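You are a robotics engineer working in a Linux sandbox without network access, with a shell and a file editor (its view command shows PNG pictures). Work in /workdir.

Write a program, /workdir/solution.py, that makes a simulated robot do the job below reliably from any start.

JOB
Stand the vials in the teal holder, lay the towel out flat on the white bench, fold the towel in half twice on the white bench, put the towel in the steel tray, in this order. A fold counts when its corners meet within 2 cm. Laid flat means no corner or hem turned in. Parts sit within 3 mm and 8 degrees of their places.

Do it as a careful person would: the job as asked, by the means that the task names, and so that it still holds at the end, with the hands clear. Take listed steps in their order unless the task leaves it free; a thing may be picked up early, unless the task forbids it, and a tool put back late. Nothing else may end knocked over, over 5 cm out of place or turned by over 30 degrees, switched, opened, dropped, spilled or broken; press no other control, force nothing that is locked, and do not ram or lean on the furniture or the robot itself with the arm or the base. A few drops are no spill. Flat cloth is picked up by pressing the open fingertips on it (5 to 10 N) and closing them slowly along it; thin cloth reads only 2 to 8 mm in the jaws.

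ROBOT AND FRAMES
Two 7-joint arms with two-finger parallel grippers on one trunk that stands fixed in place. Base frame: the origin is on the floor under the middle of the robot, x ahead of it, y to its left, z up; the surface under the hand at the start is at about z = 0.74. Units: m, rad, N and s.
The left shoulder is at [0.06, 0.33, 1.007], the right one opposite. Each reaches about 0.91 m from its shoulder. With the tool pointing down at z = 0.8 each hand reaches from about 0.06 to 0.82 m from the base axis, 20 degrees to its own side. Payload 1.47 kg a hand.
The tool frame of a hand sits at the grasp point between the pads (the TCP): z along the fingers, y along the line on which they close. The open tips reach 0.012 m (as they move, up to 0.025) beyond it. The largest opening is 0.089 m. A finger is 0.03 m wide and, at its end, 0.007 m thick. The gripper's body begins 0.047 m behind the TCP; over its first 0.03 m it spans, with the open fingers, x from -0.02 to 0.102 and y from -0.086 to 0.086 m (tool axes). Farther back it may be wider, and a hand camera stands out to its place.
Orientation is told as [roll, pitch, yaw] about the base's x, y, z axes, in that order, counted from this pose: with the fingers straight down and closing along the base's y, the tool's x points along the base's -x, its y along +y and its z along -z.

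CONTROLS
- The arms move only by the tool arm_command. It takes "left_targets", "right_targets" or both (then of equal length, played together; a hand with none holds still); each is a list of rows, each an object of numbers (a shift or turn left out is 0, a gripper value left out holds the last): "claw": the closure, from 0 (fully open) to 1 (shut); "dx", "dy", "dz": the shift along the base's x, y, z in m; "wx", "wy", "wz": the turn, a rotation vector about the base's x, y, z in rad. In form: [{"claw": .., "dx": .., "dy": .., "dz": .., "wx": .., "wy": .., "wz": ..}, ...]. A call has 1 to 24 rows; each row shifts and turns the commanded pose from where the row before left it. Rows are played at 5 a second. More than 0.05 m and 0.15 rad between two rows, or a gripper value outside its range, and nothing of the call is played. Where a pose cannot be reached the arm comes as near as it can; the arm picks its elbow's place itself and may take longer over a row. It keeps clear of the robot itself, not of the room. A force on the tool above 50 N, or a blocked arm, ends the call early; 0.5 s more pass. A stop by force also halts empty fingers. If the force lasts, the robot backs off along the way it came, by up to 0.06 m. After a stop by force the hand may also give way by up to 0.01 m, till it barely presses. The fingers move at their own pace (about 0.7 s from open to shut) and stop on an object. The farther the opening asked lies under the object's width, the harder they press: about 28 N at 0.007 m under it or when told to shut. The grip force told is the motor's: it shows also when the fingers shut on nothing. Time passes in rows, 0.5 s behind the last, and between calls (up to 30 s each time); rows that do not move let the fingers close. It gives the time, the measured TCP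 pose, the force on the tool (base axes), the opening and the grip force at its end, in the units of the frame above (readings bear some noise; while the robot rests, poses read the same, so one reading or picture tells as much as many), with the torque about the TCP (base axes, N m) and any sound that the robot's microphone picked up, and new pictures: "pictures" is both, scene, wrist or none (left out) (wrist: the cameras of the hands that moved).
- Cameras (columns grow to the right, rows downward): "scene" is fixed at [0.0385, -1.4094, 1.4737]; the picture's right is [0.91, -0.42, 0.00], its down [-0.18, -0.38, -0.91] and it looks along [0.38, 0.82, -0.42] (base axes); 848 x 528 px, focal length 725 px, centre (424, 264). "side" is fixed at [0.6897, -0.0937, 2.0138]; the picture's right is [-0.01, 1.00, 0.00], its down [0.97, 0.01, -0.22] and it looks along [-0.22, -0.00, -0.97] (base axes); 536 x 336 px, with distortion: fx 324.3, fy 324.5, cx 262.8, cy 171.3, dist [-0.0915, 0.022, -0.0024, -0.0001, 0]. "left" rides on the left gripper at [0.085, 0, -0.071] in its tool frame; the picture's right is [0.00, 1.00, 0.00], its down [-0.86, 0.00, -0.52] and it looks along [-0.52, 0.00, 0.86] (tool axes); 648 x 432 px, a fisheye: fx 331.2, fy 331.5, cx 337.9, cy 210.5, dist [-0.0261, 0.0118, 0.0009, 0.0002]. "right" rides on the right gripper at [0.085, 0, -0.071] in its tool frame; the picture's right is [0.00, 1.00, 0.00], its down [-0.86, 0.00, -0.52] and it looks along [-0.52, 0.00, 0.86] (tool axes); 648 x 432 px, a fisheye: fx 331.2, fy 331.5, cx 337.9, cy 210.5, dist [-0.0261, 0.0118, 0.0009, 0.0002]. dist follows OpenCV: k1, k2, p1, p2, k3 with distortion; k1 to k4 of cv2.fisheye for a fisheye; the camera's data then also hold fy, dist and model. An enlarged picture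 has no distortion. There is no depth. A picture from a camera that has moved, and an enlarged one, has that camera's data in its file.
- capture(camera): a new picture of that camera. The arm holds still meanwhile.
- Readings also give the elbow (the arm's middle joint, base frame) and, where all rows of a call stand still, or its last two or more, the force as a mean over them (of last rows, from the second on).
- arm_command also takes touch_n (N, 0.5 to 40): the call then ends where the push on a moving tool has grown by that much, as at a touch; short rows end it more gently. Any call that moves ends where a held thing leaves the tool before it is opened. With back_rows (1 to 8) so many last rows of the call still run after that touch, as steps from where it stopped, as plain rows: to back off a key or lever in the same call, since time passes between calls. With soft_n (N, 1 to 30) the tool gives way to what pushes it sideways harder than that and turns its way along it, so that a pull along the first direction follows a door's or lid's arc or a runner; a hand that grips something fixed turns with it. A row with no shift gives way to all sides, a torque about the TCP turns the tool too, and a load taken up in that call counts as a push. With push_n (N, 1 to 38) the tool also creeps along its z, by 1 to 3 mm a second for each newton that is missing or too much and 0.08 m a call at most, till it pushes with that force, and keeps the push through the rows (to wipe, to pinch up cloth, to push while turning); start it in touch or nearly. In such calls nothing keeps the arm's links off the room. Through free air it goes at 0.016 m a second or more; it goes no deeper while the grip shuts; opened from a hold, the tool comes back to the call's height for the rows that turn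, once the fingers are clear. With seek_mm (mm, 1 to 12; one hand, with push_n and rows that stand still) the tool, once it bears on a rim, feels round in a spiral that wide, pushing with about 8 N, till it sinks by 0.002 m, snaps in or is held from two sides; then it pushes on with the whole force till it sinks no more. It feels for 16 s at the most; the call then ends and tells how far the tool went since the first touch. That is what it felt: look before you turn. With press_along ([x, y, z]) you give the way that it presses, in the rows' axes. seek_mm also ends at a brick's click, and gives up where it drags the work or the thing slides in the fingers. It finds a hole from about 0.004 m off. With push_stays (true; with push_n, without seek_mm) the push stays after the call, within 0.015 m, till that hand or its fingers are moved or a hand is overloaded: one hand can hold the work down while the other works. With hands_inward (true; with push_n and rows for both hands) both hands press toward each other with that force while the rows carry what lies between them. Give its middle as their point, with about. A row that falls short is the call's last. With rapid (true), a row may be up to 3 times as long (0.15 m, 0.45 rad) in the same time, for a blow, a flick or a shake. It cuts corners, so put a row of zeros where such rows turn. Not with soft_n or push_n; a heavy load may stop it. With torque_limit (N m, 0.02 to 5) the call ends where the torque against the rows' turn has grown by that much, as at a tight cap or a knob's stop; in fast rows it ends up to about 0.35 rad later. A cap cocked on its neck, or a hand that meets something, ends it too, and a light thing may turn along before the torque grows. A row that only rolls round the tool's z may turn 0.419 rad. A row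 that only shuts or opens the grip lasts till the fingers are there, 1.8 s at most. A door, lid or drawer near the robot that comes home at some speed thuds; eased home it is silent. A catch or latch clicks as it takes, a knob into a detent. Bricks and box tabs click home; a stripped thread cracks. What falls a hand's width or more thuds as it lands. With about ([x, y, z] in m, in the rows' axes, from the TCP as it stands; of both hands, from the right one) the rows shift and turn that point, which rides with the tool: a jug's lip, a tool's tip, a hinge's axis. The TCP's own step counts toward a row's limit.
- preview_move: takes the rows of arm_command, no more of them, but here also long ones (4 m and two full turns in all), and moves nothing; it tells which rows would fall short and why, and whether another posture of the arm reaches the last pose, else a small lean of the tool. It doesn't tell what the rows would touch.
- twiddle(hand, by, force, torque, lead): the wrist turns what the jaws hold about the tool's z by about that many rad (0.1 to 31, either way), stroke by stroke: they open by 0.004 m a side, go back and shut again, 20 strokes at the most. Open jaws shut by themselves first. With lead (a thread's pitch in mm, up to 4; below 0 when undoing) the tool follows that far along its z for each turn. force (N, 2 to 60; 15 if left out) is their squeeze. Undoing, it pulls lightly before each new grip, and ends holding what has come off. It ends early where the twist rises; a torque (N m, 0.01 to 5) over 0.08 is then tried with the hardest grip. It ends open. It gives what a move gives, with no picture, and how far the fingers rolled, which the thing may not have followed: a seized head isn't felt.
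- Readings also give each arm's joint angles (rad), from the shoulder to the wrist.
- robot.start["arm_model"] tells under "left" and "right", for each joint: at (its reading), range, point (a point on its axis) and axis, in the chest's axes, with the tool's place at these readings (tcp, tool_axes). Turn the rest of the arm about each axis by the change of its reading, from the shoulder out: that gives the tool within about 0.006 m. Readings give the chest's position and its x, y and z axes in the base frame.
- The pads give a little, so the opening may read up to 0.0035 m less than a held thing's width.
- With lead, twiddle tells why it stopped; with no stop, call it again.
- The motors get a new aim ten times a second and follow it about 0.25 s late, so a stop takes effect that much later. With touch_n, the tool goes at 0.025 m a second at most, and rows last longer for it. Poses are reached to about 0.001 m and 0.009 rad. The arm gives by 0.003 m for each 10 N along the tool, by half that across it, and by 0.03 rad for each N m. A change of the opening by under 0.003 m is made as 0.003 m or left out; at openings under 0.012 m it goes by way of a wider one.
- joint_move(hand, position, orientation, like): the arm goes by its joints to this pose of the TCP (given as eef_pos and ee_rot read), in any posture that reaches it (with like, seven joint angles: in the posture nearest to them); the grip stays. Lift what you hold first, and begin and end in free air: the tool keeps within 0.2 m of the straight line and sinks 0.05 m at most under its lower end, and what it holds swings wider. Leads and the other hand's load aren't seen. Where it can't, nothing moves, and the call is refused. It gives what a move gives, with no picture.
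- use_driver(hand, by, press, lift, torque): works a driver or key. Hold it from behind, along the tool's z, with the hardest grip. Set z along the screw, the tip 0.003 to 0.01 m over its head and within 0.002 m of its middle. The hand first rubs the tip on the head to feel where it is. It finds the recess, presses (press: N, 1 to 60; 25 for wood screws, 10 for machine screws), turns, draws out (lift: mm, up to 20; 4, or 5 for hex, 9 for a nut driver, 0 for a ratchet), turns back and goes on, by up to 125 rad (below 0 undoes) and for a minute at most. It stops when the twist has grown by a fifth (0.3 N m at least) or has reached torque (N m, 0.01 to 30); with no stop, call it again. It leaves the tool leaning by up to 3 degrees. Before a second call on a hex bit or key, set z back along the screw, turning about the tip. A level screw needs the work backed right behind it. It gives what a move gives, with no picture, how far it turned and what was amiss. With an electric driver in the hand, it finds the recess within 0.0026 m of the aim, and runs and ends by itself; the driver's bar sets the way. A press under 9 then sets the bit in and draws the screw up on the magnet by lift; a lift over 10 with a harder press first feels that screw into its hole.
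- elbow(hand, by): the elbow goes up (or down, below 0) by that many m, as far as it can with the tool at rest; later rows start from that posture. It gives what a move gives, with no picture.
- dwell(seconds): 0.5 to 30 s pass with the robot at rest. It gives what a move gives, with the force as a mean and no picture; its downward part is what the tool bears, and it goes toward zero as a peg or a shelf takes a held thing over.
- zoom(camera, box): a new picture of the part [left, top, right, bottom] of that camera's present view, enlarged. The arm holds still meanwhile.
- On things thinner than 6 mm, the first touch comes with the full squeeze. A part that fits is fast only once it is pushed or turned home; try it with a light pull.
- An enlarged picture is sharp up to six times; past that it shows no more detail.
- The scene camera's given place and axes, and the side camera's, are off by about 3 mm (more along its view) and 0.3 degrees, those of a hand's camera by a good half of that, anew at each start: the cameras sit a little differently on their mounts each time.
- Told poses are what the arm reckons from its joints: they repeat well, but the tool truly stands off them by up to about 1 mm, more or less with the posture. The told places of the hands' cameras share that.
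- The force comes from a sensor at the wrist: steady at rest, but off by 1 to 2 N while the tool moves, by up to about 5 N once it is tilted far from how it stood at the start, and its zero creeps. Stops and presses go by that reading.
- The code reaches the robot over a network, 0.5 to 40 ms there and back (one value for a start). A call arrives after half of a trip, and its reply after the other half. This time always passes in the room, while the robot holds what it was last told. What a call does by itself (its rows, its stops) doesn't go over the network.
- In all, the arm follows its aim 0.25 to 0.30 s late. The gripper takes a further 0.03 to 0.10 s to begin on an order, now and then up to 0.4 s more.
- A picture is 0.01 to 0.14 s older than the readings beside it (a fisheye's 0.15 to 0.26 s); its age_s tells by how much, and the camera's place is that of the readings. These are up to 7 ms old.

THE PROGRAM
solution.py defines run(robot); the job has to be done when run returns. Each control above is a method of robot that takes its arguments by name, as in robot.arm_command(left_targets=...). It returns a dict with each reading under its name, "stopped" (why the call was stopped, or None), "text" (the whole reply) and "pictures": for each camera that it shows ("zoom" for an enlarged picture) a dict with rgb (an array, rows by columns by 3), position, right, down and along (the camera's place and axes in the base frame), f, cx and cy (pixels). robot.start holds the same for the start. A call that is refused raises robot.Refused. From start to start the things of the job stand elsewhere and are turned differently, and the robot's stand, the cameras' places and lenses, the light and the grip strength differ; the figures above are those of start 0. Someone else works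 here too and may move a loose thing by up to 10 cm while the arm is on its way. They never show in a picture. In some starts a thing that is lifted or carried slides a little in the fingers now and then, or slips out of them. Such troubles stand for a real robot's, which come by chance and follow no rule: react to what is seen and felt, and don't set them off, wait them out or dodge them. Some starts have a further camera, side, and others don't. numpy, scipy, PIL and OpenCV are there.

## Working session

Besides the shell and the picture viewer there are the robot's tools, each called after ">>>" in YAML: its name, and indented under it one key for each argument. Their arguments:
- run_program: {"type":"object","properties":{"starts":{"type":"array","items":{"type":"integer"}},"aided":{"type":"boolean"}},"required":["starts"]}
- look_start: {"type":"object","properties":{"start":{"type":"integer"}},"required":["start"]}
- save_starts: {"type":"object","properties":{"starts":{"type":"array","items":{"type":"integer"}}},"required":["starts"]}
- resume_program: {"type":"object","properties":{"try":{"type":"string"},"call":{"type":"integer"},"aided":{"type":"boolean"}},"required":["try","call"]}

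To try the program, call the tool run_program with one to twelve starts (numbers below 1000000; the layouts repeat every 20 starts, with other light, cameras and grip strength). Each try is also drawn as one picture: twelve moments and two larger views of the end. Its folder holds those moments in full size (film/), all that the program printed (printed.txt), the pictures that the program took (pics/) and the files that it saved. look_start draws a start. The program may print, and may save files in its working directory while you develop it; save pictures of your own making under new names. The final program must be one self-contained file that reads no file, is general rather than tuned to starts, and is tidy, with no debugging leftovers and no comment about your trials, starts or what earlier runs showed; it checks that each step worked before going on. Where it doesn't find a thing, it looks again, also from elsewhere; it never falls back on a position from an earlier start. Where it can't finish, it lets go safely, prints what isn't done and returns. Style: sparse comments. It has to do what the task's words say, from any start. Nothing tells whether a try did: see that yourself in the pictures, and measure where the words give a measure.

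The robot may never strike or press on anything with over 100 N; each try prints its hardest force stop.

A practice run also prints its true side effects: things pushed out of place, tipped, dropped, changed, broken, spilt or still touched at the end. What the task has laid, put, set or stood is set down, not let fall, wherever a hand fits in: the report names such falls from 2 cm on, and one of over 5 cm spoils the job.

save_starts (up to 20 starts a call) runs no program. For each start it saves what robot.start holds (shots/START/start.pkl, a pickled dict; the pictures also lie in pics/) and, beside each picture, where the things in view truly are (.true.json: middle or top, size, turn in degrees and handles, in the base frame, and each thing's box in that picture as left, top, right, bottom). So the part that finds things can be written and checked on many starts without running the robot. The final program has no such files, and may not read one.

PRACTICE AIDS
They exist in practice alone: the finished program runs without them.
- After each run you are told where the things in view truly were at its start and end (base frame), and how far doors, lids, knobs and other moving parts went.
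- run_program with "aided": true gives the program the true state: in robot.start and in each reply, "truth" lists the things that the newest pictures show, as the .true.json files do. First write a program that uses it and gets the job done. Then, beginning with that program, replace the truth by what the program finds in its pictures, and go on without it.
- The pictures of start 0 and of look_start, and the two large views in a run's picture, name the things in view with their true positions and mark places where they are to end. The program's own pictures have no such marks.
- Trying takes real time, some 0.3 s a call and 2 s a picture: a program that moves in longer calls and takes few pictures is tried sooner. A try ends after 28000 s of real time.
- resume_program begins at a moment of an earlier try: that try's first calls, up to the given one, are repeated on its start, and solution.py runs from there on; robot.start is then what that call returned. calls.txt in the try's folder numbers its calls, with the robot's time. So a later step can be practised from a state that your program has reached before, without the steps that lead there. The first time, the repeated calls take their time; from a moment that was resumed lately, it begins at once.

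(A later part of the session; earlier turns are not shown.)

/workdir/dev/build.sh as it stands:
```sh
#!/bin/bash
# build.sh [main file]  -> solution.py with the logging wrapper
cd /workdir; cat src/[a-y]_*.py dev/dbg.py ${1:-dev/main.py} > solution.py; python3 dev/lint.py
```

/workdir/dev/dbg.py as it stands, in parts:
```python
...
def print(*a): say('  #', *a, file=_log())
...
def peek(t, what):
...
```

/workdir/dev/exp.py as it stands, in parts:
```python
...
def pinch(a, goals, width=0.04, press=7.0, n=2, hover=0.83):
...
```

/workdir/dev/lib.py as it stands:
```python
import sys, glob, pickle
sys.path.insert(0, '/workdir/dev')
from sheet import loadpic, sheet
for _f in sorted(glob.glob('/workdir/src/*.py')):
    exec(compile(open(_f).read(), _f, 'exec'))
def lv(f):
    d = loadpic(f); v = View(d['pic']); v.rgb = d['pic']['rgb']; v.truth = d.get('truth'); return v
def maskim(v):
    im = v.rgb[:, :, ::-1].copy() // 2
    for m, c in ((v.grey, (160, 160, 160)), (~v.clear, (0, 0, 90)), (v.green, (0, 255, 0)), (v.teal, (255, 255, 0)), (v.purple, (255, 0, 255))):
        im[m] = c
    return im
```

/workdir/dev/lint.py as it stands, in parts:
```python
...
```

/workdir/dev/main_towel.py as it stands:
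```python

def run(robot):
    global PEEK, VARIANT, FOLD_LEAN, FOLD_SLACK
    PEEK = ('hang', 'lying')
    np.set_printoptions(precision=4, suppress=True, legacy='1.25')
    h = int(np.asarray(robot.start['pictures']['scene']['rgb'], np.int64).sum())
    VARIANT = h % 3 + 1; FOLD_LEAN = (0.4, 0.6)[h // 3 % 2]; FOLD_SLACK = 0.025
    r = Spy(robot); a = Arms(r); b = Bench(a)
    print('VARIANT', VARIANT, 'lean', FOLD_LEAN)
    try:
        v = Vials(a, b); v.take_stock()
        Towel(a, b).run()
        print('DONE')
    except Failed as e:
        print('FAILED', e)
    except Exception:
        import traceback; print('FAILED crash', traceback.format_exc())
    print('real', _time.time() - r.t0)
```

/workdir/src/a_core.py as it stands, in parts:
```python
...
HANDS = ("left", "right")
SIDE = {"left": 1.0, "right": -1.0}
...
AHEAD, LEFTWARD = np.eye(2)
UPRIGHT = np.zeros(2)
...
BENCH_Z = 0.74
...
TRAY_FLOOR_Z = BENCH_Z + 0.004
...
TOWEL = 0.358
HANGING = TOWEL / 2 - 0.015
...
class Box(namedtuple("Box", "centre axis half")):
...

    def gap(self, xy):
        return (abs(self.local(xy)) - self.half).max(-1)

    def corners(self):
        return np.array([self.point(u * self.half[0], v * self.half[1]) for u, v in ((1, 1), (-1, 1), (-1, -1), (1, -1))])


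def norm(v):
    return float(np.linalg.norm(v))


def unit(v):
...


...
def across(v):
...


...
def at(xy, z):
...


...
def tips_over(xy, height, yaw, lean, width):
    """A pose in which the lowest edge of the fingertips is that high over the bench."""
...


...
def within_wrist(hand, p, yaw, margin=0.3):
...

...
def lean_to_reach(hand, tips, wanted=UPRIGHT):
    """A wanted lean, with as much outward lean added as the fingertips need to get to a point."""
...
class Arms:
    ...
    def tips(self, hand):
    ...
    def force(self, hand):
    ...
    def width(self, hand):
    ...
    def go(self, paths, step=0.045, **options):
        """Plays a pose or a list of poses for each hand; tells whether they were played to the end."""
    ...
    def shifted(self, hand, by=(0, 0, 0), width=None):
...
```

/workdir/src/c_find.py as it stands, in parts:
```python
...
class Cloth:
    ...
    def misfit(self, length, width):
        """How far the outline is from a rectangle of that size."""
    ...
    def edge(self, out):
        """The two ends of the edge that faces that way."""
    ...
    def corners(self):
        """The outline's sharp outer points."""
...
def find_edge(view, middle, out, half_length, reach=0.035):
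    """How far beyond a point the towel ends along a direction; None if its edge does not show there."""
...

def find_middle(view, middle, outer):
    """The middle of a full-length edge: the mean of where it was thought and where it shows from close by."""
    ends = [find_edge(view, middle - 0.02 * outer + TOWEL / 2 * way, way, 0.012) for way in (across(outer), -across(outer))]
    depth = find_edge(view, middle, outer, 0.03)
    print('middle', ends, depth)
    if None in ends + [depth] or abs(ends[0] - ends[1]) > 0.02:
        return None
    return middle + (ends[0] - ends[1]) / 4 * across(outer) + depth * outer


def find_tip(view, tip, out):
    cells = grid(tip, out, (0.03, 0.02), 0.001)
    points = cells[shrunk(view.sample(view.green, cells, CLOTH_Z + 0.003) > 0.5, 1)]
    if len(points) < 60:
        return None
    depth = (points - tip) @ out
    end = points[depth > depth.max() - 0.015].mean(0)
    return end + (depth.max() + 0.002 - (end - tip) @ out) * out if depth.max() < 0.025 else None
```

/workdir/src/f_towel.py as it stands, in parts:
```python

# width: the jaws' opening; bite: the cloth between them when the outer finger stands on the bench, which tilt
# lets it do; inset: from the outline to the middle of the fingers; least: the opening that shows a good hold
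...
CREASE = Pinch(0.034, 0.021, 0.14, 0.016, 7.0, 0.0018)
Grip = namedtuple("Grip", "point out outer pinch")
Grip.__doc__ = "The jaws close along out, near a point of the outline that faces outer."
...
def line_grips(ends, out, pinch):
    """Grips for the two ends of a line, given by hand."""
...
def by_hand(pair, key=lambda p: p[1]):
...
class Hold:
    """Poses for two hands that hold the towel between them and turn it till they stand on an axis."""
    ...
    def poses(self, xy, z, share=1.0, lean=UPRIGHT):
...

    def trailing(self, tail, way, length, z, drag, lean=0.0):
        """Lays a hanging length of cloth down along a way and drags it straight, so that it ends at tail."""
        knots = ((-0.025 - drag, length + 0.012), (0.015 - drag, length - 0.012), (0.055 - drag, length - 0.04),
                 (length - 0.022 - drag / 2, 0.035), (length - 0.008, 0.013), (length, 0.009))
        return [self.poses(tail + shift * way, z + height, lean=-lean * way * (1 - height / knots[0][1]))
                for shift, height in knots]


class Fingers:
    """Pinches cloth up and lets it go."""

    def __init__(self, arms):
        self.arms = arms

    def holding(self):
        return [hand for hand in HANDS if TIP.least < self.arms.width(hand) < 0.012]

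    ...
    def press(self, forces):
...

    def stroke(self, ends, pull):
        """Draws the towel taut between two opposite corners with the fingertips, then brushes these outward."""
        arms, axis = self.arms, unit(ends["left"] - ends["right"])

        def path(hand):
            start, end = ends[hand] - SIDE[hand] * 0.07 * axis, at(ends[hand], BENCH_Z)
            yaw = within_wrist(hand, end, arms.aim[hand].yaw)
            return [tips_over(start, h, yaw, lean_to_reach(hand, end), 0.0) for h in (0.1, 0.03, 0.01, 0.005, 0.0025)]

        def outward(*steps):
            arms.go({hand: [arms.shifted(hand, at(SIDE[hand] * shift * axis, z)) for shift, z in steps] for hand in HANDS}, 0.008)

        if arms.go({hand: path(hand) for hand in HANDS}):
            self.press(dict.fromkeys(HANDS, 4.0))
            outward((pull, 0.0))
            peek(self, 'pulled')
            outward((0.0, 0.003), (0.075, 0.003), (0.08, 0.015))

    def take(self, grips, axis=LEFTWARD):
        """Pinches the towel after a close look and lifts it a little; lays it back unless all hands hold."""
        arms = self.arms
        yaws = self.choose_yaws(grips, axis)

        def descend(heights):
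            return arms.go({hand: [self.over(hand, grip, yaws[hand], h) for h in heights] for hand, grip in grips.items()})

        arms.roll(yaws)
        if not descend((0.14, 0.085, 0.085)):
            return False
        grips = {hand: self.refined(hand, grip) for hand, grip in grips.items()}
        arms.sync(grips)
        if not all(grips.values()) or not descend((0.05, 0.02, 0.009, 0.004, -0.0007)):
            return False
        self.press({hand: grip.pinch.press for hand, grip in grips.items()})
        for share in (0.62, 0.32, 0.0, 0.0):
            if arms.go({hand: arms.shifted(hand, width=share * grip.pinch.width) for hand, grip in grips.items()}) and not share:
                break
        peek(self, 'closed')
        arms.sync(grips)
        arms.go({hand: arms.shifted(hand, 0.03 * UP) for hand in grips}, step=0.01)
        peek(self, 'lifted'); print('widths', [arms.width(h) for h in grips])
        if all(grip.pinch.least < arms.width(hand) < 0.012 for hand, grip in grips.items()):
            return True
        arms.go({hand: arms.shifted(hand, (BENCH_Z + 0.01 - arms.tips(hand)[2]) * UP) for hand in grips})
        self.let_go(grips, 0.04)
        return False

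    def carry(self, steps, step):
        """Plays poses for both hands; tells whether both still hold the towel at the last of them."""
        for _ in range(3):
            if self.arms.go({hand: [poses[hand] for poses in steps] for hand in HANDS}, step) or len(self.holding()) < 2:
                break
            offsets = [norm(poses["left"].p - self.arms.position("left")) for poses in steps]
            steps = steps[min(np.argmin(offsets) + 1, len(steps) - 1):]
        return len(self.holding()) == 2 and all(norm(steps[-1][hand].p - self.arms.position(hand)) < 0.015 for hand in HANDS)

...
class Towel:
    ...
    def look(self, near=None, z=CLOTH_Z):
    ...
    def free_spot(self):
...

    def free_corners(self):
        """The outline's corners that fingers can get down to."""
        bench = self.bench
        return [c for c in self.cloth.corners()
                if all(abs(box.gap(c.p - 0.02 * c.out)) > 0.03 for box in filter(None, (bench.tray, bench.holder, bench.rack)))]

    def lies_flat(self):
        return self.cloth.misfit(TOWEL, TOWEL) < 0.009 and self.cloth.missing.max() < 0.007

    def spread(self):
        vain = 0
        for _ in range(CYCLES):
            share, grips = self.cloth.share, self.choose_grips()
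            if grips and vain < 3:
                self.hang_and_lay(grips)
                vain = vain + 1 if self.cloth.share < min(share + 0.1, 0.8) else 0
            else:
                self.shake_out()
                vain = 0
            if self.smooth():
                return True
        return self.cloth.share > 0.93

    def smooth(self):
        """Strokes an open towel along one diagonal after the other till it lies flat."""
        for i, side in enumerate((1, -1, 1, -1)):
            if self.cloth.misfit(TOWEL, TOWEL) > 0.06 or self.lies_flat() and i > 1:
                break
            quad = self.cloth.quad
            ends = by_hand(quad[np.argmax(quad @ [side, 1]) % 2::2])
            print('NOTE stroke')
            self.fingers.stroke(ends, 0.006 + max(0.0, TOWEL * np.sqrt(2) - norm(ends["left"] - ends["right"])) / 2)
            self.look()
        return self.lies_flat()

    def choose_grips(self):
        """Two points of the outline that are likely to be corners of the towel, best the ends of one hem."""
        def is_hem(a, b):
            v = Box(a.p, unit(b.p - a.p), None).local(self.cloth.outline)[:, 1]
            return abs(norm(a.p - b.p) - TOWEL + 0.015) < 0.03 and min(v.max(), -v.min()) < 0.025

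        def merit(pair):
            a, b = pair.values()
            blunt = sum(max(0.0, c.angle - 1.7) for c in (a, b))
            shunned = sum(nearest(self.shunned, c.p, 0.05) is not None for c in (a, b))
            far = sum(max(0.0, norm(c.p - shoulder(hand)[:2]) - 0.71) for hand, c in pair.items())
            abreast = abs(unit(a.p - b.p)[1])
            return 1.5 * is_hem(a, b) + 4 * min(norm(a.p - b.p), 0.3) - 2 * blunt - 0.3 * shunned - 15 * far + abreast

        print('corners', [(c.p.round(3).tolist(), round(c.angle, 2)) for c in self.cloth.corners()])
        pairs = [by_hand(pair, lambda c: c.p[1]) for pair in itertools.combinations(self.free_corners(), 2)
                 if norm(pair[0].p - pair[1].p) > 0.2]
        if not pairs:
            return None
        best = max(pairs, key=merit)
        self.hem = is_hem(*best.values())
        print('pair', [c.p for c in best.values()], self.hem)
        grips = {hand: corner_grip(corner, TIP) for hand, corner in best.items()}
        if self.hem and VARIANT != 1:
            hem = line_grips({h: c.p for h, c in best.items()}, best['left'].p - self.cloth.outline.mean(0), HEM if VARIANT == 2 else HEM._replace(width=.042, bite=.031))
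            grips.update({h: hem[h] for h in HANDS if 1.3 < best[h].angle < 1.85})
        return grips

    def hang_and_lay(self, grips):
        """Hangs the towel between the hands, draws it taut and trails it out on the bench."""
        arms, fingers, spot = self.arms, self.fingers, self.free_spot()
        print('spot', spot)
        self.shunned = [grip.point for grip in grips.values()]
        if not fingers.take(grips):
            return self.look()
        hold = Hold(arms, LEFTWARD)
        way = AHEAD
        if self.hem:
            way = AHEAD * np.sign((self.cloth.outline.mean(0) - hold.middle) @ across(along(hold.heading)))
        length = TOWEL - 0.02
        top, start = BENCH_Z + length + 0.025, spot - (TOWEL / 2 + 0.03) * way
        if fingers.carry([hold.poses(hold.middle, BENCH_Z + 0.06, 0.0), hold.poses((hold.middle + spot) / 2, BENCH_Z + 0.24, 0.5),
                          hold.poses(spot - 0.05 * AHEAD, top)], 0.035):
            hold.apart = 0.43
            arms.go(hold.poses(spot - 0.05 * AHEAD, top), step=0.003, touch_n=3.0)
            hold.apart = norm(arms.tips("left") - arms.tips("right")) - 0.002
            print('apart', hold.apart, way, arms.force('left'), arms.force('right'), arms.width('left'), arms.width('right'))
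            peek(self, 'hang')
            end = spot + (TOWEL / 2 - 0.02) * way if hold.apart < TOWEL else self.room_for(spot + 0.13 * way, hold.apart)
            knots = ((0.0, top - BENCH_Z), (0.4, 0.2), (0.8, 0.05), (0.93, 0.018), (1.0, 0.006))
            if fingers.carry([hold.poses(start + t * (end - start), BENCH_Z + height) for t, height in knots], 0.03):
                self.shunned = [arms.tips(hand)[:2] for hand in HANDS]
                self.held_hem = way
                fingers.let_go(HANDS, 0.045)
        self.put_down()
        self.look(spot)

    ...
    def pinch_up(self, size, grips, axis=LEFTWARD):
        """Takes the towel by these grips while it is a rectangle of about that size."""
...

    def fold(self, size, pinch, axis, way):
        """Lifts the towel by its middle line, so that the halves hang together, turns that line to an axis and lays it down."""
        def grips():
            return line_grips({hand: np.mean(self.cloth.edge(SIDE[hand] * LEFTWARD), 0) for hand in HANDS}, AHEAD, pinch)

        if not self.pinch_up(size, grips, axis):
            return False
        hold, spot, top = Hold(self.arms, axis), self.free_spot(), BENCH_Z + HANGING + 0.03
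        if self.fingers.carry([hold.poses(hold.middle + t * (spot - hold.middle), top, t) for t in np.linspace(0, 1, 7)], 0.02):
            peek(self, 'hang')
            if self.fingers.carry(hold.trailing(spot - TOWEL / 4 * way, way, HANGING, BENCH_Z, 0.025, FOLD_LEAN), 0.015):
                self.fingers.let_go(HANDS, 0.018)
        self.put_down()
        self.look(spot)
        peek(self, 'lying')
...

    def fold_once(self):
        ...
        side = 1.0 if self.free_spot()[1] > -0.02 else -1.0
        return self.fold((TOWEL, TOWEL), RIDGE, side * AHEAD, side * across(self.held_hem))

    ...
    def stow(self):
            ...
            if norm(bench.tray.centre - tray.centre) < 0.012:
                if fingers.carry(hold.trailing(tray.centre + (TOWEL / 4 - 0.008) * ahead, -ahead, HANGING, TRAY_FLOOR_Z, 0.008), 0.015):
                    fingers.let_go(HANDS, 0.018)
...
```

```bash
cd /workdir
python3 - <<'E'
p='src/f_towel.py'; s=open(p).read()
a=s.index("# width: the jaws"); b=s.index("Grip = namedtuple")
s=s[:a]+'''# width: the jaws' opening; bite: from the edge that they close across to the inner finger; tilt: lowers the
# outer finger to the bench; inset: from the outline to the middle of the fingers; most: the widest good hold
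Pinch = namedtuple("Pinch", "width bite tilt inset press most")
TIP = Pinch(0.038, None, 0.0, 0.018, 6.5, 0.012)
TUFT = Pinch(0.032, None, 0.0, 0.03, 6.5, 0.012)
HEM = Pinch(0.03, 0.034, 0.0, 0.013, 8.0, 0.012)
RIDGE = Pinch(0.04, None, 0.0, 0.013, 8.0, 0.0075)
DOUBLE_RIDGE = Pinch(0.046, None, 0.0, 0.016, 10.0, 0.0075)
CREASE = Pinch(0.034, 0.021, 0.14, 0.016, 7.0, 0.009)
'''+s[b:]
s=s.replace("if TIP.least < self.arms.width(hand) < 0.012","if 0.0009 < self.arms.width(hand) < TIP.most")
s=s.replace("if all(grip.pinch.least < arms.width(hand) < 0.012 for hand, grip in grips.items()):","if all(hand in self.holding() and arms.width(hand) < grip.pinch.most for hand, grip in grips.items()):")
a=s.index("    def trailing"); b=s.index("class Fingers")
s=s[:a]+'''    def trailing(self, tail, way, z, lean):
        """Lays half a towel's length down along a way so that it ends at tail; every layer is dragged all the while."""
        knots = ((-0.035, HANGING + 0.012), (-0.028, HANGING), (0.015, HANGING - 0.012), (0.07, HANGING - 0.042),
                 (0.13, 0.06), (HANGING - 0.012, 0.016), (HANGING, 0.009))
        return [self.poses(tail + shift * way, z + height, lean=-lean * way * (1 - height / knots[0][1]))
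                for shift, height in knots]


'''+s[b:]
s=s.replace("hold.trailing(spot - TOWEL / 4 * way, way, HANGING, BENCH_Z, 0.025, FOLD_LEAN)","hold.trailing(spot - TOWEL / 4 * way, way, BENCH_Z, 0.45)")
s=s.replace("-ahead, HANGING, TRAY_FLOOR_Z, 0.008)","-ahead, TRAY_FLOOR_Z, 0.25)")
a=s.index("    def stroke"); b=s.index("    def take(")
s=s[:a]+'''    def stroke(self, ends):
        """Draws the slack out between two opposite corners, then brushes each outward while the other hand holds on."""
        arms, axis = self.arms, unit(ends["left"] - ends["right"])
        pull = max(0.0, 1.39 * TOWEL - norm(ends["left"] - ends["right"])) / 2

        def landing(hand):
            start, end = ends[hand] - SIDE[hand] * 0.07 * axis, at(ends[hand], BENCH_Z)
            yaw = within_wrist(hand, end, arms.aim[hand].yaw)
            return [tips_over(start, h, yaw, lean_to_reach(hand, end), 0.0) for h in (0.1, 0.03, 0.01, 0.004, 0.0005)]

        def outward(hand, *steps):
            return [arms.shifted(hand, at(SIDE[hand] * shift * axis, z)) for shift, z in steps]

        if not arms.go({hand: landing(hand) for hand in HANDS}):
            return
        self.press(dict.fromkeys(HANDS, 4.0))
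        arms.go({hand: outward(hand, (pull, 0.0)) for hand in HANDS}, 0.008)
        for hand in HANDS:
            back = [(0.0, 0.03), (0.0, 0.005), (0.0, 0.0)] if hand == HANDS[0] else []
            arms.go({hand: outward(hand, (0.0, 0.0025), (0.062, 0.0025), (0.066, 0.03), *back)}, 0.012)

'''+s[b:]
s=s.replace('''    def carry(self''','''    def draw_taut(self, hold, xy, z, apart):
        hold.apart = max(hold.apart, apart)
        self.arms.go(hold.poses(xy, z), step=0.003, touch_n=2.5)
        hold.apart = norm(self.arms.tips("left") - self.arms.tips("right")) - 0.001
        print('apart', hold.apart, self.arms.force('left'), self.arms.force('right'), self.arms.width('left'), self.arms.width('right'))
        peek(self, 'hang')
        return len(self.holding()) == 2

    def carry(self''')
a=s.index("    def lies_flat"); b=s.index("    def spread")
s=s[:a]+s[b:]
a=s.index("    def smooth"); b=s.index("    def choose_grips")
s=s[:a]+'''    def smooth(self):
        """Strokes an open towel along the diagonals that are short or have a blunt end; tells whether it lies flat."""
        for side in (1, -1, 1, -1):
            cloth = self.cloth
            if cloth.misfit(TOWEL, TOWEL) > 0.06:
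                return False
            i = np.argmax(cloth.quad @ [side, 1]) % 2
            ends = cloth.quad[i::2]
            if (cloth.missing[i::2].max() > 0.008 or norm(ends[0] - ends[1]) < 1.365 * TOWEL) and all(self.gap(p) > 0.018 for p in ends):
                print('NOTE stroke')
                self.fingers.stroke(by_hand(ends))
                self.look()
        return self.cloth.misfit(TOWEL, TOWEL) < 0.02 and self.cloth.missing.max() < 0.0105 and self.cloth.share > 0.945

'''+s[b:]
a=s.index("    def free_corners"); b=s.index("    def spread")
s=s[:a]+'''    def gap(self, xy):
        """How far a point is from the rims of the tray, the holder and the rack."""
        return min(abs(box.gap(xy)) for box in filter(None, (self.bench.tray, self.bench.holder, self.bench.rack)))

    def free_corners(self):
        """The outline's corners that fingers can get down to."""
        return [c for c in self.cloth.corners() if self.gap(c.p - 0.02 * c.out) > 0.03]

'''+s[b:]
s=s.replace('''        if self.hem and VARIANT != 1:
            hem = line_grips({h: c.p for h, c in best.items()}, best['left'].p - self.cloth.outline.mean(0), HEM if VARIANT == 2 else HEM._replace(width=.042, bite=.031))''','''        if self.hem and not by_tips:
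            hem = line_grips({h: c.p for h, c in best.items()}, best['left'].p - self.cloth.outline.mean(0), HEM)''')
s=s.replace("def choose_grips(self):","def choose_grips(self, by_tips):").replace("self.choose_grips()","self.choose_grips(vain == 2)")
a=s.index("        if fingers.carry([hold.poses(hold.middle, BENCH_Z + 0.06"); b=s.index("            end = spot + (TOWEL / 2 - 0.02)")
s=s[:a]+'''        up = [hold.poses(hold.middle, BENCH_Z + 0.06, 0.0), hold.poses((hold.middle + spot) / 2, BENCH_Z + 0.24, 0.5),
              hold.poses(spot - 0.05 * AHEAD, top)]
        if fingers.carry(up, 0.035) and fingers.draw_taut(hold, spot - 0.05 * AHEAD, top, TOWEL - 0.022 if self.hem else 0.43):
'''+s[b:]
a=s.index("    def fold(self"); b=s.index("            if self.fingers.carry(hold.trailing(spot")
s=s[:a]+'''    def fold(self, size, pinch, axis, way, wrinkled=UPRIGHT):
        """Lifts the towel by its middle line, so that the halves hang together, turns that line to an axis and lays it down."""
        def middle(a, b):
            return (a + b) / 2 + 0.3 * max(0.0, TOWEL - norm(a - b)) * wrinkled

        def grips():
            return line_grips({hand: middle(*self.cloth.edge(SIDE[hand] * LEFTWARD)) for hand in HANDS}, AHEAD, pinch)

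        if not self.pinch_up(size, grips, axis):
            return False
        hold, spot, top = Hold(self.arms, axis), self.free_spot(), BENCH_Z + HANGING + 0.03
        up = [hold.poses(hold.middle + t * (spot - hold.middle), top, t) for t in np.linspace(0, 1, 7)]
        if self.fingers.carry(up, 0.02) and self.fingers.draw_taut(hold, spot, top, size[1] - 2 * pinch.inset):
'''+s[b:]
s=s.replace("side * across(self.held_hem))","side * across(self.held_hem), self.held_hem)")
open(p,'w').write(s)
p='src/c_find.py'; s=open(p).read()
a=s.index("def find_middle"); b=s.index("def find_tip")
s=s[:a]+'''def find_middle(view, middle, outer):
    """The middle of a full-length edge seen from close by; None if the edge has moved along itself."""
    ends = [find_edge(view, middle - 0.02 * outer + TOWEL / 2 * way, way, 0.012) for way in (across(outer), -across(outer))]
    depth = find_edge(view, middle, outer, 0.03)
    print('middle', ends, depth)
    ends = [end for end in ends if end is not None]
    if depth is None or not ends or not -0.02 < min(ends) <= max(ends) < 0.013:
        return None
    return middle + depth * outer


'''+s[b:]
open(p,'w').write(s)
p='dev/main_towel.py'; s=open(p).read()
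s=s.replace("global PEEK,","global HEM, DOUBLE_RIDGE, PEEK,").replace("FOLD_LEAN = (0.4, 0.6)[h // 3 % 2]","FOLD_LEAN = h // 3 % 2")
s=s.replace("    r = Spy","    HEM = (HEM, HEM._replace(width=.038, bite=.042), HEM._replace(width=.036, bite=.032, tilt=.02))[h % 3]\n    if FOLD_LEAN: DOUBLE_RIDGE = DOUBLE_RIDGE._replace(inset=.01, press=15.0)\n    r = Spy")
s=s.replace("('hang', 'lying')","('hang', 'lying', 'lifted')")
open(p,'w').write(s)
E
dev/build.sh dev/main_towel.py; timeout 300 python3 dev/mock.py 2>&1 | tail -20
```

```text
UNKNOWN attr LOOKOUTS
0 None done 80
11 None done 80
4 None done 79
19 10 done 106
1 60 done 164
```

>>> run_program:
  starts: [200,201,202,204,205,206,207,211,215,219,223,228]
  aided: true

```text
start 200: the program ran to its end; ended at 213 s after 133 calls; force stops 0; side effects: none; picture: runs/028_start200/film.png
truly, at the start (base frame, m): spore vial middle [0.261, 0.24, 0.774], turned -90.0 degrees; spore vial middle [0.261, 0.195, 0.774], turned -90.0 degrees; spore vial middle [0.261, 0.15, 0.774], turned -90.0 degrees; towel middle [0.473, 0.19, 0.761], its own corners [[0.473, 0.168, 0.741], [0.423, 0.067, 0.75], [0.546, 0.221, 0.741], [0.496, 0.336, 0.741]], 24% lying open; white bench top [0.543, -0.105, 0.74], turned -90.0 degrees; tray top [0.427, -0.415, 0.744], turned -90.0 degrees; measuring flask middle [0.809, 0.295, 0.845], turned -80.0 degrees; steel tray middle [0.409, -0.415, 0.76], turned -90.0 degrees; measuring cylinder middle [0.809, 0.515, 0.865], turned -100.0 degrees
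truly, at the end (base frame, m): spore vial middle [0.261, 0.24, 0.774], turned -90.0 degrees; spore vial middle [0.261, 0.195, 0.774], turned -90.0 degrees; spore vial middle [0.261, 0.15, 0.774], turned -90.0 degrees; towel middle [0.422, -0.413, 0.748], its own corners [[0.503, -0.326, 0.749], [0.509, -0.33, 0.749], [0.513, -0.332, 0.751], [0.501, -0.335, 0.753]], 26% lying open; white bench top [0.543, -0.105, 0.74], turned -90.0 degrees; tray top [0.427, -0.415, 0.744], turned -90.0 degrees; steel tray middle [0.409, -0.415, 0.76], turned -90.0 degrees

start 201: the program ran to its end; ended at 150 s after 97 calls; force stops 0; side effects: none; picture: runs/028_start201/film.png
truly, at the start (base frame, m): spore vial middle [0.261, 0.34, 0.774], turned -90.0 degrees; spore vial middle [0.261, 0.295, 0.774], turned -90.0 degrees; spore vial middle [0.261, 0.25, 0.774], turned -90.0 degrees; towel middle [0.473, 0.29, 0.761], its own corners [[0.473, 0.268, 0.741], [0.423, 0.167, 0.75], [0.546, 0.321, 0.741], [0.496, 0.436, 0.741]], 24% lying open; white bench top [0.543, -0.005, 0.74], turned -90.0 degrees; tray top [0.427, -0.315, 0.744], turned -90.0 degrees; steel tray middle [0.409, -0.315, 0.76], turned -90.0 degrees; measuring flask middle [0.809, 0.395, 0.845], turned -80.0 degrees
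truly, at the end (base frame, m): spore vial middle [0.261, 0.34, 0.774], turned -90.0 degrees; spore vial middle [0.261, 0.295, 0.774], turned -90.0 degrees; spore vial middle [0.261, 0.25, 0.774], turned -90.0 degrees; towel middle [0.427, 0.08, 0.747], its own corners [[0.319, 0.199, 0.748], [0.348, -0.115, 0.765], [0.328, 0.206, 0.744], [0.622, 0.181, 0.745]], 44% lying open; white bench top [0.543, -0.005, 0.74], turned -90.0 degrees; tray top [0.427, -0.315, 0.744], turned -90.0 degrees

start 202: the program ran to its end; ended at 303 s after 180 calls; force stops 0; side effects: none; picture: runs/028_start202/film.png
truly, at the start (base frame, m): spore vial middle [0.261, 0.34, 0.774], turned -90.0 degrees; spore vial middle [0.261, 0.295, 0.774], turned -90.0 degrees; spore vial middle [0.261, 0.25, 0.774], turned -90.0 degrees; towel middle [0.473, 0.29, 0.761], its own corners [[0.473, 0.268, 0.741], [0.423, 0.167, 0.75], [0.546, 0.321, 0.741], [0.496, 0.436, 0.741]], 24% lying open; white bench top [0.543, -0.005, 0.74], turned -90.0 degrees; tray top [0.427, -0.315, 0.744], turned -90.0 degrees; measuring flask middle [0.809, 0.395, 0.845], turned -80.0 degrees; steel tray middle [0.409, -0.315, 0.76], turned -90.0 degrees; measuring cylinder middle [0.809, 0.615, 0.865], turned -100.0 degrees
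truly, at the end (base frame, m): spore vial middle [0.261, 0.34, 0.774], turned -90.0 degrees; spore vial middle [0.261, 0.295, 0.774], turned -90.0 degrees; spore vial middle [0.261, 0.25, 0.774], turned -90.0 degrees; towel middle [0.501, 0.036, 0.743], its own corners [[0.331, 0.122, 0.742], [0.315, 0.119, 0.741], [0.667, 0.077, 0.741], [0.684, 0.104, 0.741]], 48% lying open; white bench top [0.543, -0.005, 0.74], turned -90.0 degrees; tray top [0.427, -0.315, 0.744], turned -90.0 degrees; steel tray middle [0.409, -0.315, 0.76], turned -90.0 degrees

start 204: the program ran to its end; ended at 133 s after 91 calls; force stops 0; side effects: none; picture: runs/028_start204/film.png
truly, at the start (base frame, m): spore vial middle [0.361, 0.24, 0.774], turned -90.0 degrees; spore vial middle [0.361, 0.195, 0.774], turned -90.0 degrees; spore vial middle [0.361, 0.15, 0.774], turned -90.0 degrees; towel middle [0.573, 0.19, 0.761], its own corners [[0.573, 0.168, 0.741], [0.523, 0.067, 0.75], [0.646, 0.221, 0.741], [0.596, 0.336, 0.741]], 24% lying open; white bench top [0.643, -0.105, 0.74], turned -90.0 degrees; tray top [0.527, -0.415, 0.744], turned -90.0 degrees; steel tray middle [0.509, -0.415, 0.76], turned -90.0 degrees; measuring flask middle [0.909, 0.295, 0.845], turned -80.0 degrees; measuring cylinder middle [0.909, 0.515, 0.865], turned -100.0 degrees; funnel lid middle [0.374, 0.625, 0.752], turned -90.0 degrees
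truly, at the end (base frame, m): spore vial middle [0.361, 0.24, 0.774], turned -90.0 degrees; spore vial middle [0.361, 0.195, 0.774], turned -90.0 degrees; spore vial middle [0.361, 0.15, 0.774], turned -90.0 degrees; towel middle [0.609, -0.129, 0.747], its own corners [[0.418, -0.122, 0.746], [0.566, -0.243, 0.746], [0.516, -0.151, 0.741], [0.68, 0.107, 0.745]], 52% lying open; white bench top [0.643, -0.105, 0.74], turned -90.0 degrees; tray top [0.527, -0.415, 0.744], turned -90.0 degrees; steel tray middle [0.509, -0.415, 0.76], turned -90.0 degrees

start 205: the program ran to its end; ended at 193 s after 124 calls; force stops 0; side effects: none; picture: runs/028_start205/film.png
truly, at the start (base frame, m): spore vial middle [0.261, 0.24, 0.774], turned -90.0 degrees; spore vial middle [0.261, 0.195, 0.774], turned -90.0 degrees; spore vial middle [0.261, 0.15, 0.774], turned -90.0 degrees; towel middle [0.473, 0.19, 0.761], its own corners [[0.473, 0.168, 0.741], [0.423, 0.067, 0.75], [0.546, 0.221, 0.741], [0.496, 0.336, 0.741]], 24% lying open; white bench top [0.543, -0.105, 0.74], turned -90.0 degrees; tray top [0.427, -0.415, 0.744], turned -90.0 degrees
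truly, at the end (base frame, m): spore vial middle [0.261, 0.24, 0.774], turned -90.0 degrees; spore vial middle [0.261, 0.195, 0.774], turned -90.0 degrees; spore vial middle [0.261, 0.15, 0.774], turned -90.0 degrees; towel middle [0.421, -0.418, 0.748], its own corners [[0.51, -0.336, 0.758], [0.497, -0.332, 0.746], [0.508, -0.333, 0.745], [0.513, -0.338, 0.753]], 26% lying open; white bench top [0.543, -0.105, 0.74], turned -90.0 degrees; tray top [0.427, -0.415, 0.744], turned -90.0 degrees; steel tray middle [0.409, -0.415, 0.76], turned -90.0 degrees

start 206: the program ran to its end; ended at 384 s after 225 calls; force stops 0; side effects: none; picture: runs/028_start206/film.png
truly, at the start (base frame, m): spore vial middle [0.311, 0.24, 0.774], turned -90.0 degrees; spore vial middle [0.311, 0.195, 0.774], turned -90.0 degrees; spore vial middle [0.311, 0.15, 0.774], turned -90.0 degrees; towel middle [0.523, 0.19, 0.761], its own corners [[0.523, 0.168, 0.741], [0.473, 0.067, 0.75], [0.596, 0.221, 0.741], [0.546, 0.336, 0.741]], 24% lying open; white bench top [0.593, -0.105, 0.74], turned -90.0 degrees; tray top [0.477, -0.415, 0.744], turned -90.0 degrees
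truly, at the end (base frame, m): spore vial middle [0.311, 0.24, 0.774], turned -90.0 degrees; spore vial middle [0.311, 0.195, 0.774], turned -90.0 degrees; spore vial middle [0.311, 0.15, 0.774], turned -90.0 degrees; towel middle [0.543, 0.004, 0.743], its own corners [[0.363, 0.074, 0.742], [0.376, 0.043, 0.741], [0.722, 0.09, 0.745], [0.715, 0.093, 0.744]], 48% lying open; white bench top [0.593, -0.105, 0.74], turned -90.0 degrees; tray top [0.477, -0.415, 0.744], turned -90.0 degrees

start 207: the program ran to its end; ended at 177 s after 106 calls; force stops 0; side effects: none; picture: runs/028_start207/film.png
truly, at the start (base frame, m): spore vial middle [0.261, 0.34, 0.774], turned -90.0 degrees; spore vial middle [0.261, 0.295, 0.774], turned -90.0 degrees; spore vial middle [0.261, 0.25, 0.774], turned -90.0 degrees; towel middle [0.473, 0.29, 0.761], its own corners [[0.473, 0.268, 0.741], [0.423, 0.167, 0.75], [0.546, 0.321, 0.741], [0.496, 0.436, 0.741]], 24% lying open; white bench top [0.543, -0.005, 0.74], turned -90.0 degrees; tray top [0.427, -0.315, 0.744], turned -90.0 degrees; measuring flask middle [0.809, 0.395, 0.845], turned -80.0 degrees; steel tray middle [0.409, -0.315, 0.76], turned -90.0 degrees; measuring cylinder middle [0.809, 0.615, 0.865], turned -100.0 degrees
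truly, at the end (base frame, m): spore vial middle [0.261, 0.34, 0.774], turned -90.0 degrees; spore vial middle [0.261, 0.295, 0.774], turned -90.0 degrees; spore vial middle [0.261, 0.25, 0.774], turned -90.0 degrees; towel middle [0.504, 0.018, 0.748], its own corners [[0.559, 0.132, 0.748], [0.518, 0.006, 0.741], [0.575, 0.052, 0.754], [0.586, 0.115, 0.741]], 27% lying open; white bench top [0.543, -0.005, 0.74], turned -90.0 degrees; tray top [0.427, -0.315, 0.744], turned -90.0 degrees

start 211: the program ran to its end; ended at 236 s after 150 calls; force stops 0; side effects: none; picture: runs/028_start211/film.png
truly, at the start (base frame, m): spore vial middle [0.411, 0.29, 0.774], turned -90.0 degrees; spore vial middle [0.411, 0.245, 0.774], turned -90.0 degrees; spore vial middle [0.411, 0.2, 0.774], turned -90.0 degrees; towel middle [0.623, 0.24, 0.761], its own corners [[0.623, 0.218, 0.741], [0.573, 0.117, 0.75], [0.696, 0.271, 0.741], [0.646, 0.386, 0.741]], 24% lying open; white bench top [0.693, -0.055, 0.74], turned -90.0 degrees; tray top [0.577, -0.365, 0.744], turned -90.0 degrees; steel tray middle [0.559, -0.365, 0.76], turned -90.0 degrees
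truly, at the end (base frame, m): spore vial middle [0.411, 0.29, 0.774], turned -90.0 degrees; spore vial middle [0.411, 0.245, 0.774], turned -90.0 degrees; spore vial middle [0.411, 0.2, 0.774], turned -90.0 degrees; towel middle [0.57, -0.367, 0.748], its own corners [[0.65, -0.447, 0.745], [0.657, -0.448, 0.752], [0.661, -0.452, 0.749], [0.658, -0.447, 0.745]], 25% lying open; white bench top [0.693, -0.055, 0.74], turned -90.0 degrees; tray top [0.577, -0.365, 0.744], turned -90.0 degrees; steel tray middle [0.559, -0.365, 0.76], turned -90.0 degrees

start 215: the program ran to its end; ended at 147 s after 94 calls; force stops 0; side effects: none; picture: runs/028_start215/film.png
truly, at the start (base frame, m): spore vial middle [0.411, 0.29, 0.774], turned -90.0 degrees; spore vial middle [0.411, 0.245, 0.774], turned -90.0 degrees; spore vial middle [0.411, 0.2, 0.774], turned -90.0 degrees; towel middle [0.623, 0.24, 0.761], its own corners [[0.623, 0.218, 0.741], [0.573, 0.117, 0.75], [0.696, 0.271, 0.741], [0.646, 0.386, 0.741]], 24% lying open; white bench top [0.693, -0.055, 0.74], turned -90.0 degrees; tray top [0.577, -0.365, 0.744], turned -90.0 degrees
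truly, at the end (base frame, m): spore vial middle [0.411, 0.29, 0.774], turned -90.0 degrees; spore vial middle [0.411, 0.245, 0.774], turned -90.0 degrees; spore vial middle [0.411, 0.2, 0.774], turned -90.0 degrees; towel middle [0.642, 0.075, 0.749], its own corners [[0.481, 0.048, 0.752], [0.635, -0.09, 0.741], [0.608, 0.081, 0.741], [0.687, 0.292, 0.759]], 42% lying open; white bench top [0.693, -0.055, 0.74], turned -90.0 degrees; tray top [0.577, -0.365, 0.744], turned -90.0 degrees

start 219: the program ran to its end; ended at 249 s after 153 calls; force stops 0; side effects: none; picture: runs/028_start219/film.png
truly, at the start (base frame, m): spore vial middle [0.311, 0.39, 0.774], turned -90.0 degrees; spore vial middle [0.311, 0.345, 0.774], turned -90.0 degrees; spore vial middle [0.311, 0.3, 0.774], turned -90.0 degrees; towel middle [0.523, 0.34, 0.761], its own corners [[0.523, 0.318, 0.741], [0.473, 0.217, 0.75], [0.596, 0.371, 0.741], [0.546, 0.486, 0.741]], 24% lying open; white bench top [0.593, 0.045, 0.74], turned -90.0 degrees; tray top [0.477, -0.265, 0.744], turned -90.0 degrees; steel tray middle [0.459, -0.265, 0.76], turned -90.0 degrees
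truly, at the end (base frame, m): spore vial middle [0.311, 0.39, 0.774], turned -90.0 degrees; spore vial middle [0.311, 0.345, 0.774], turned -90.0 degrees; spore vial middle [0.311, 0.3, 0.774], turned -90.0 degrees; towel middle [0.463, -0.269, 0.747], its own corners [[0.549, -0.355, 0.746], [0.541, -0.355, 0.745], [0.55, -0.356, 0.751], [0.552, -0.354, 0.751]], 25% lying open; white bench top [0.593, 0.045, 0.74], turned -90.0 degrees; tray top [0.477, -0.265, 0.744], turned -90.0 degrees; steel tray middle [0.459, -0.265, 0.76], turned -90.0 degrees

start 223: the program ran to its end; ended at 245 s after 151 calls; force stops 0; side effects: none; picture: runs/028_start223/film.png
truly, at the start (base frame, m): spore vial middle [0.261, 0.34, 0.774], turned -90.0 degrees; spore vial middle [0.261, 0.295, 0.774], turned -90.0 degrees; spore vial middle [0.261, 0.25, 0.774], turned -90.0 degrees; towel middle [0.473, 0.29, 0.761], its own corners [[0.473, 0.268, 0.741], [0.423, 0.167, 0.75], [0.546, 0.321, 0.741], [0.496, 0.436, 0.741]], 24% lying open; white bench top [0.543, -0.005, 0.74], turned -90.0 degrees; tray top [0.427, -0.315, 0.744], turned -90.0 degrees; measuring flask middle [0.809, 0.395, 0.845], turned -80.0 degrees
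truly, at the end (base frame, m): spore vial middle [0.261, 0.34, 0.774], turned -90.0 degrees; spore vial middle [0.261, 0.295, 0.774], turned -90.0 degrees; spore vial middle [0.261, 0.25, 0.774], turned -90.0 degrees; towel middle [0.417, -0.313, 0.748], its own corners [[0.503, -0.398, 0.75], [0.499, -0.396, 0.745], [0.507, -0.396, 0.752], [0.505, -0.394, 0.751]], 26% lying open; white bench top [0.543, -0.005, 0.74], turned -90.0 degrees; tray top [0.427, -0.315, 0.744], turned -90.0 degrees; steel tray middle [0.409, -0.315, 0.76], turned -90.0 degrees

start 228: the program ran to its end; ended at 175 s after 103 calls; force stops 0; side effects: none; picture: runs/028_start228/film.png
truly, at the start (base frame, m): spore vial middle [0.261, 0.24, 0.774], turned -90.0 degrees; spore vial middle [0.261, 0.195, 0.774], turned -90.0 degrees; spore vial middle [0.261, 0.15, 0.774], turned -90.0 degrees; towel middle [0.473, 0.19, 0.761], its own corners [[0.473, 0.168, 0.741], [0.423, 0.067, 0.75], [0.546, 0.221, 0.741], [0.496, 0.336, 0.741]], 24% lying open; white bench top [0.543, -0.105, 0.74], turned -90.0 degrees; tray top [0.427, -0.415, 0.744], turned -90.0 degrees; steel tray middle [0.409, -0.415, 0.76], turned -90.0 degrees
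truly, at the end (base frame, m): spore vial middle [0.261, 0.24, 0.774], turned -90.0 degrees; spore vial middle [0.261, 0.195, 0.774], turned -90.0 degrees; spore vial middle [0.261, 0.15, 0.774], turned -90.0 degrees; towel middle [0.508, -0.019, 0.75], its own corners [[0.584, 0.088, 0.744], [0.559, 0.069, 0.741], [0.523, 0.018, 0.741], [0.562, 0.012, 0.741]], 27% lying open; white bench top [0.543, -0.105, 0.74], turned -90.0 degrees; tray top [0.427, -0.415, 0.744], turned -90.0 degrees
```

```bash
cd /workdir; python3 dev/sum.py runs/028_start*[0-9]
```

```text
200: V3 lean 0 0.23/m9 |spread w2.7,2.0 0.52/m55 w2.7,2.7 0.96/m8 stroke 0.98/m7 |once w2.7,2.7 0.49/m5/D9 |again w4.7,3.1 0.26/m6/D11 |stow w5.1,3.9 0.25/m5/D13 DONE 1032s
201: V1 lean 0 0.22/m10 |spread w1.9,2.4 0.46/m64 w2.4,2.9 0.46/m88 w3.6,3.6 0.43/m63 w3.6,7.2 0.42/m52 FAILED the towel did not come  639s
202: V3 lean 0 0.23/m11 |spread w4.4,2.3 0.56/m47 w3.9,2.9 0.82/m22 w2.9,2.1 0.94/m9 stroke 0.89/m12 stroke 0.94/m4 stroke 0.94/m4 w2.9,2.9 0.95/m10 stroke 0.93/m5 stroke 0.90/m12 stroke 0.96/m5 |once w2.9,2.9 0.47/m9/D32 FAILED the towel did not come  1150s
204: V2 lean 1 0.23/m10 |spread w2.4,0.0 0.24/m19 w4.8,3.3 0.38/m113 0.39/m106 w3.9,3.6 0.38/m41 w2.4,3.9 0.52/m38 FAILED the towel did not come  630s
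205: V3 lean 0 0.23/m10 |spread w2.9,2.1 0.58/m87 w2.9,2.9 0.97/m6 |once w2.9,2.9 0.50/m6/D8 |again w4.7,4.7 0.26/m6/D19 |stow w5.1,4.4 0.25/m3/D18 DONE 964s
206: V3 lean 1 0.23/m9 |spread w2.7,1.9 0.63/m58 w3.2,2.7 0.95/m10 stroke 0.93/m10 stroke 0.94/m9 stroke 0.92/m4 w2.7,2.4 0.94/m6 stroke 0.89/m6 stroke 0.92/m4 stroke 0.93/m3 stroke 0.94/m3 w2.7,2.7 0.94/m10 stroke 0.89/m5 stroke 0.89/m6 stroke 0.89/m5 stroke 0.95/m2 |once w2.7,2.4 0.46/m9/D34 FAILED the towel did not come  1416s
207: V3 lean 1 0.22/m11 |spread w2.7,2.5 0.63/m54 w2.7,2.7 0.95/m8 |once w3.2,2.5 0.49/m4/D11 |again w2.7,2.7 0.27/m11/D133 FAILED the towel did not come  751s
211: V1 lean 0 0.24/m21 |spread w3.5,1.9 0.62/m76 0.62/m51 w1.9,0.0 0.63/m54 w2.6,2.6 0.96/m8 |once w2.9,2.9 REACH@98 0.48/m5/D7 |again w3.8,4.5 0.25/m7/D14 |stow lost@136 w3.8,4.5 0.25/m4/D13 DONE 1128s
215: V1 lean 1 0.24/m16 |spread w2.7,0.5 0.24/m14 w5.3,2.5 0.36/m51 0.37/m53 w4.0,4.0 0.41/m90 w4.7,10.5 0.40/m67 0.41/m81 FAILED the towel did not come  674s
219: V3 lean 1 0.24/m17 |spread w2.9,2.3 0.62/m51 w2.9,2.9 0.95/m4 w2.9,2.9 0.97/m6 |once w2.9,2.3 0.50/m3/D5 |again w3.6,5.7 0.26/m7/D16 |stow w3.6,4.4 0.26/m6/D13 DONE 1191s
223: V3 lean 1 0.23/m10 |spread w2.0,2.4 0.53/m74 0.52/m112 w2.9,2.4 0.94/m3 w2.9,2.0 0.97/m7 |once w2.9,2.9 0.49/m4/D10 |again w4.8,4.4 0.25/m7/D17 |stow w4.0,4.0 0.25/m5/D11 DONE 1172s
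228: V3 lean 1 0.23/m8 |spread w2.3,2.0 0.55/m133 w2.3,2.0 0.97/m6 |once w2.9,2.9 0.50/m3/D6 |again w2.3,4.9 0.26/m24/D93 FAILED the towel did not come  794s
```

```bash
cd /workdir; SKIP=1 MAX=8 COLS=8 python3 dev/story.py runs/028_start{201,204,215,202,206,219}
```

```text
(no output)
```

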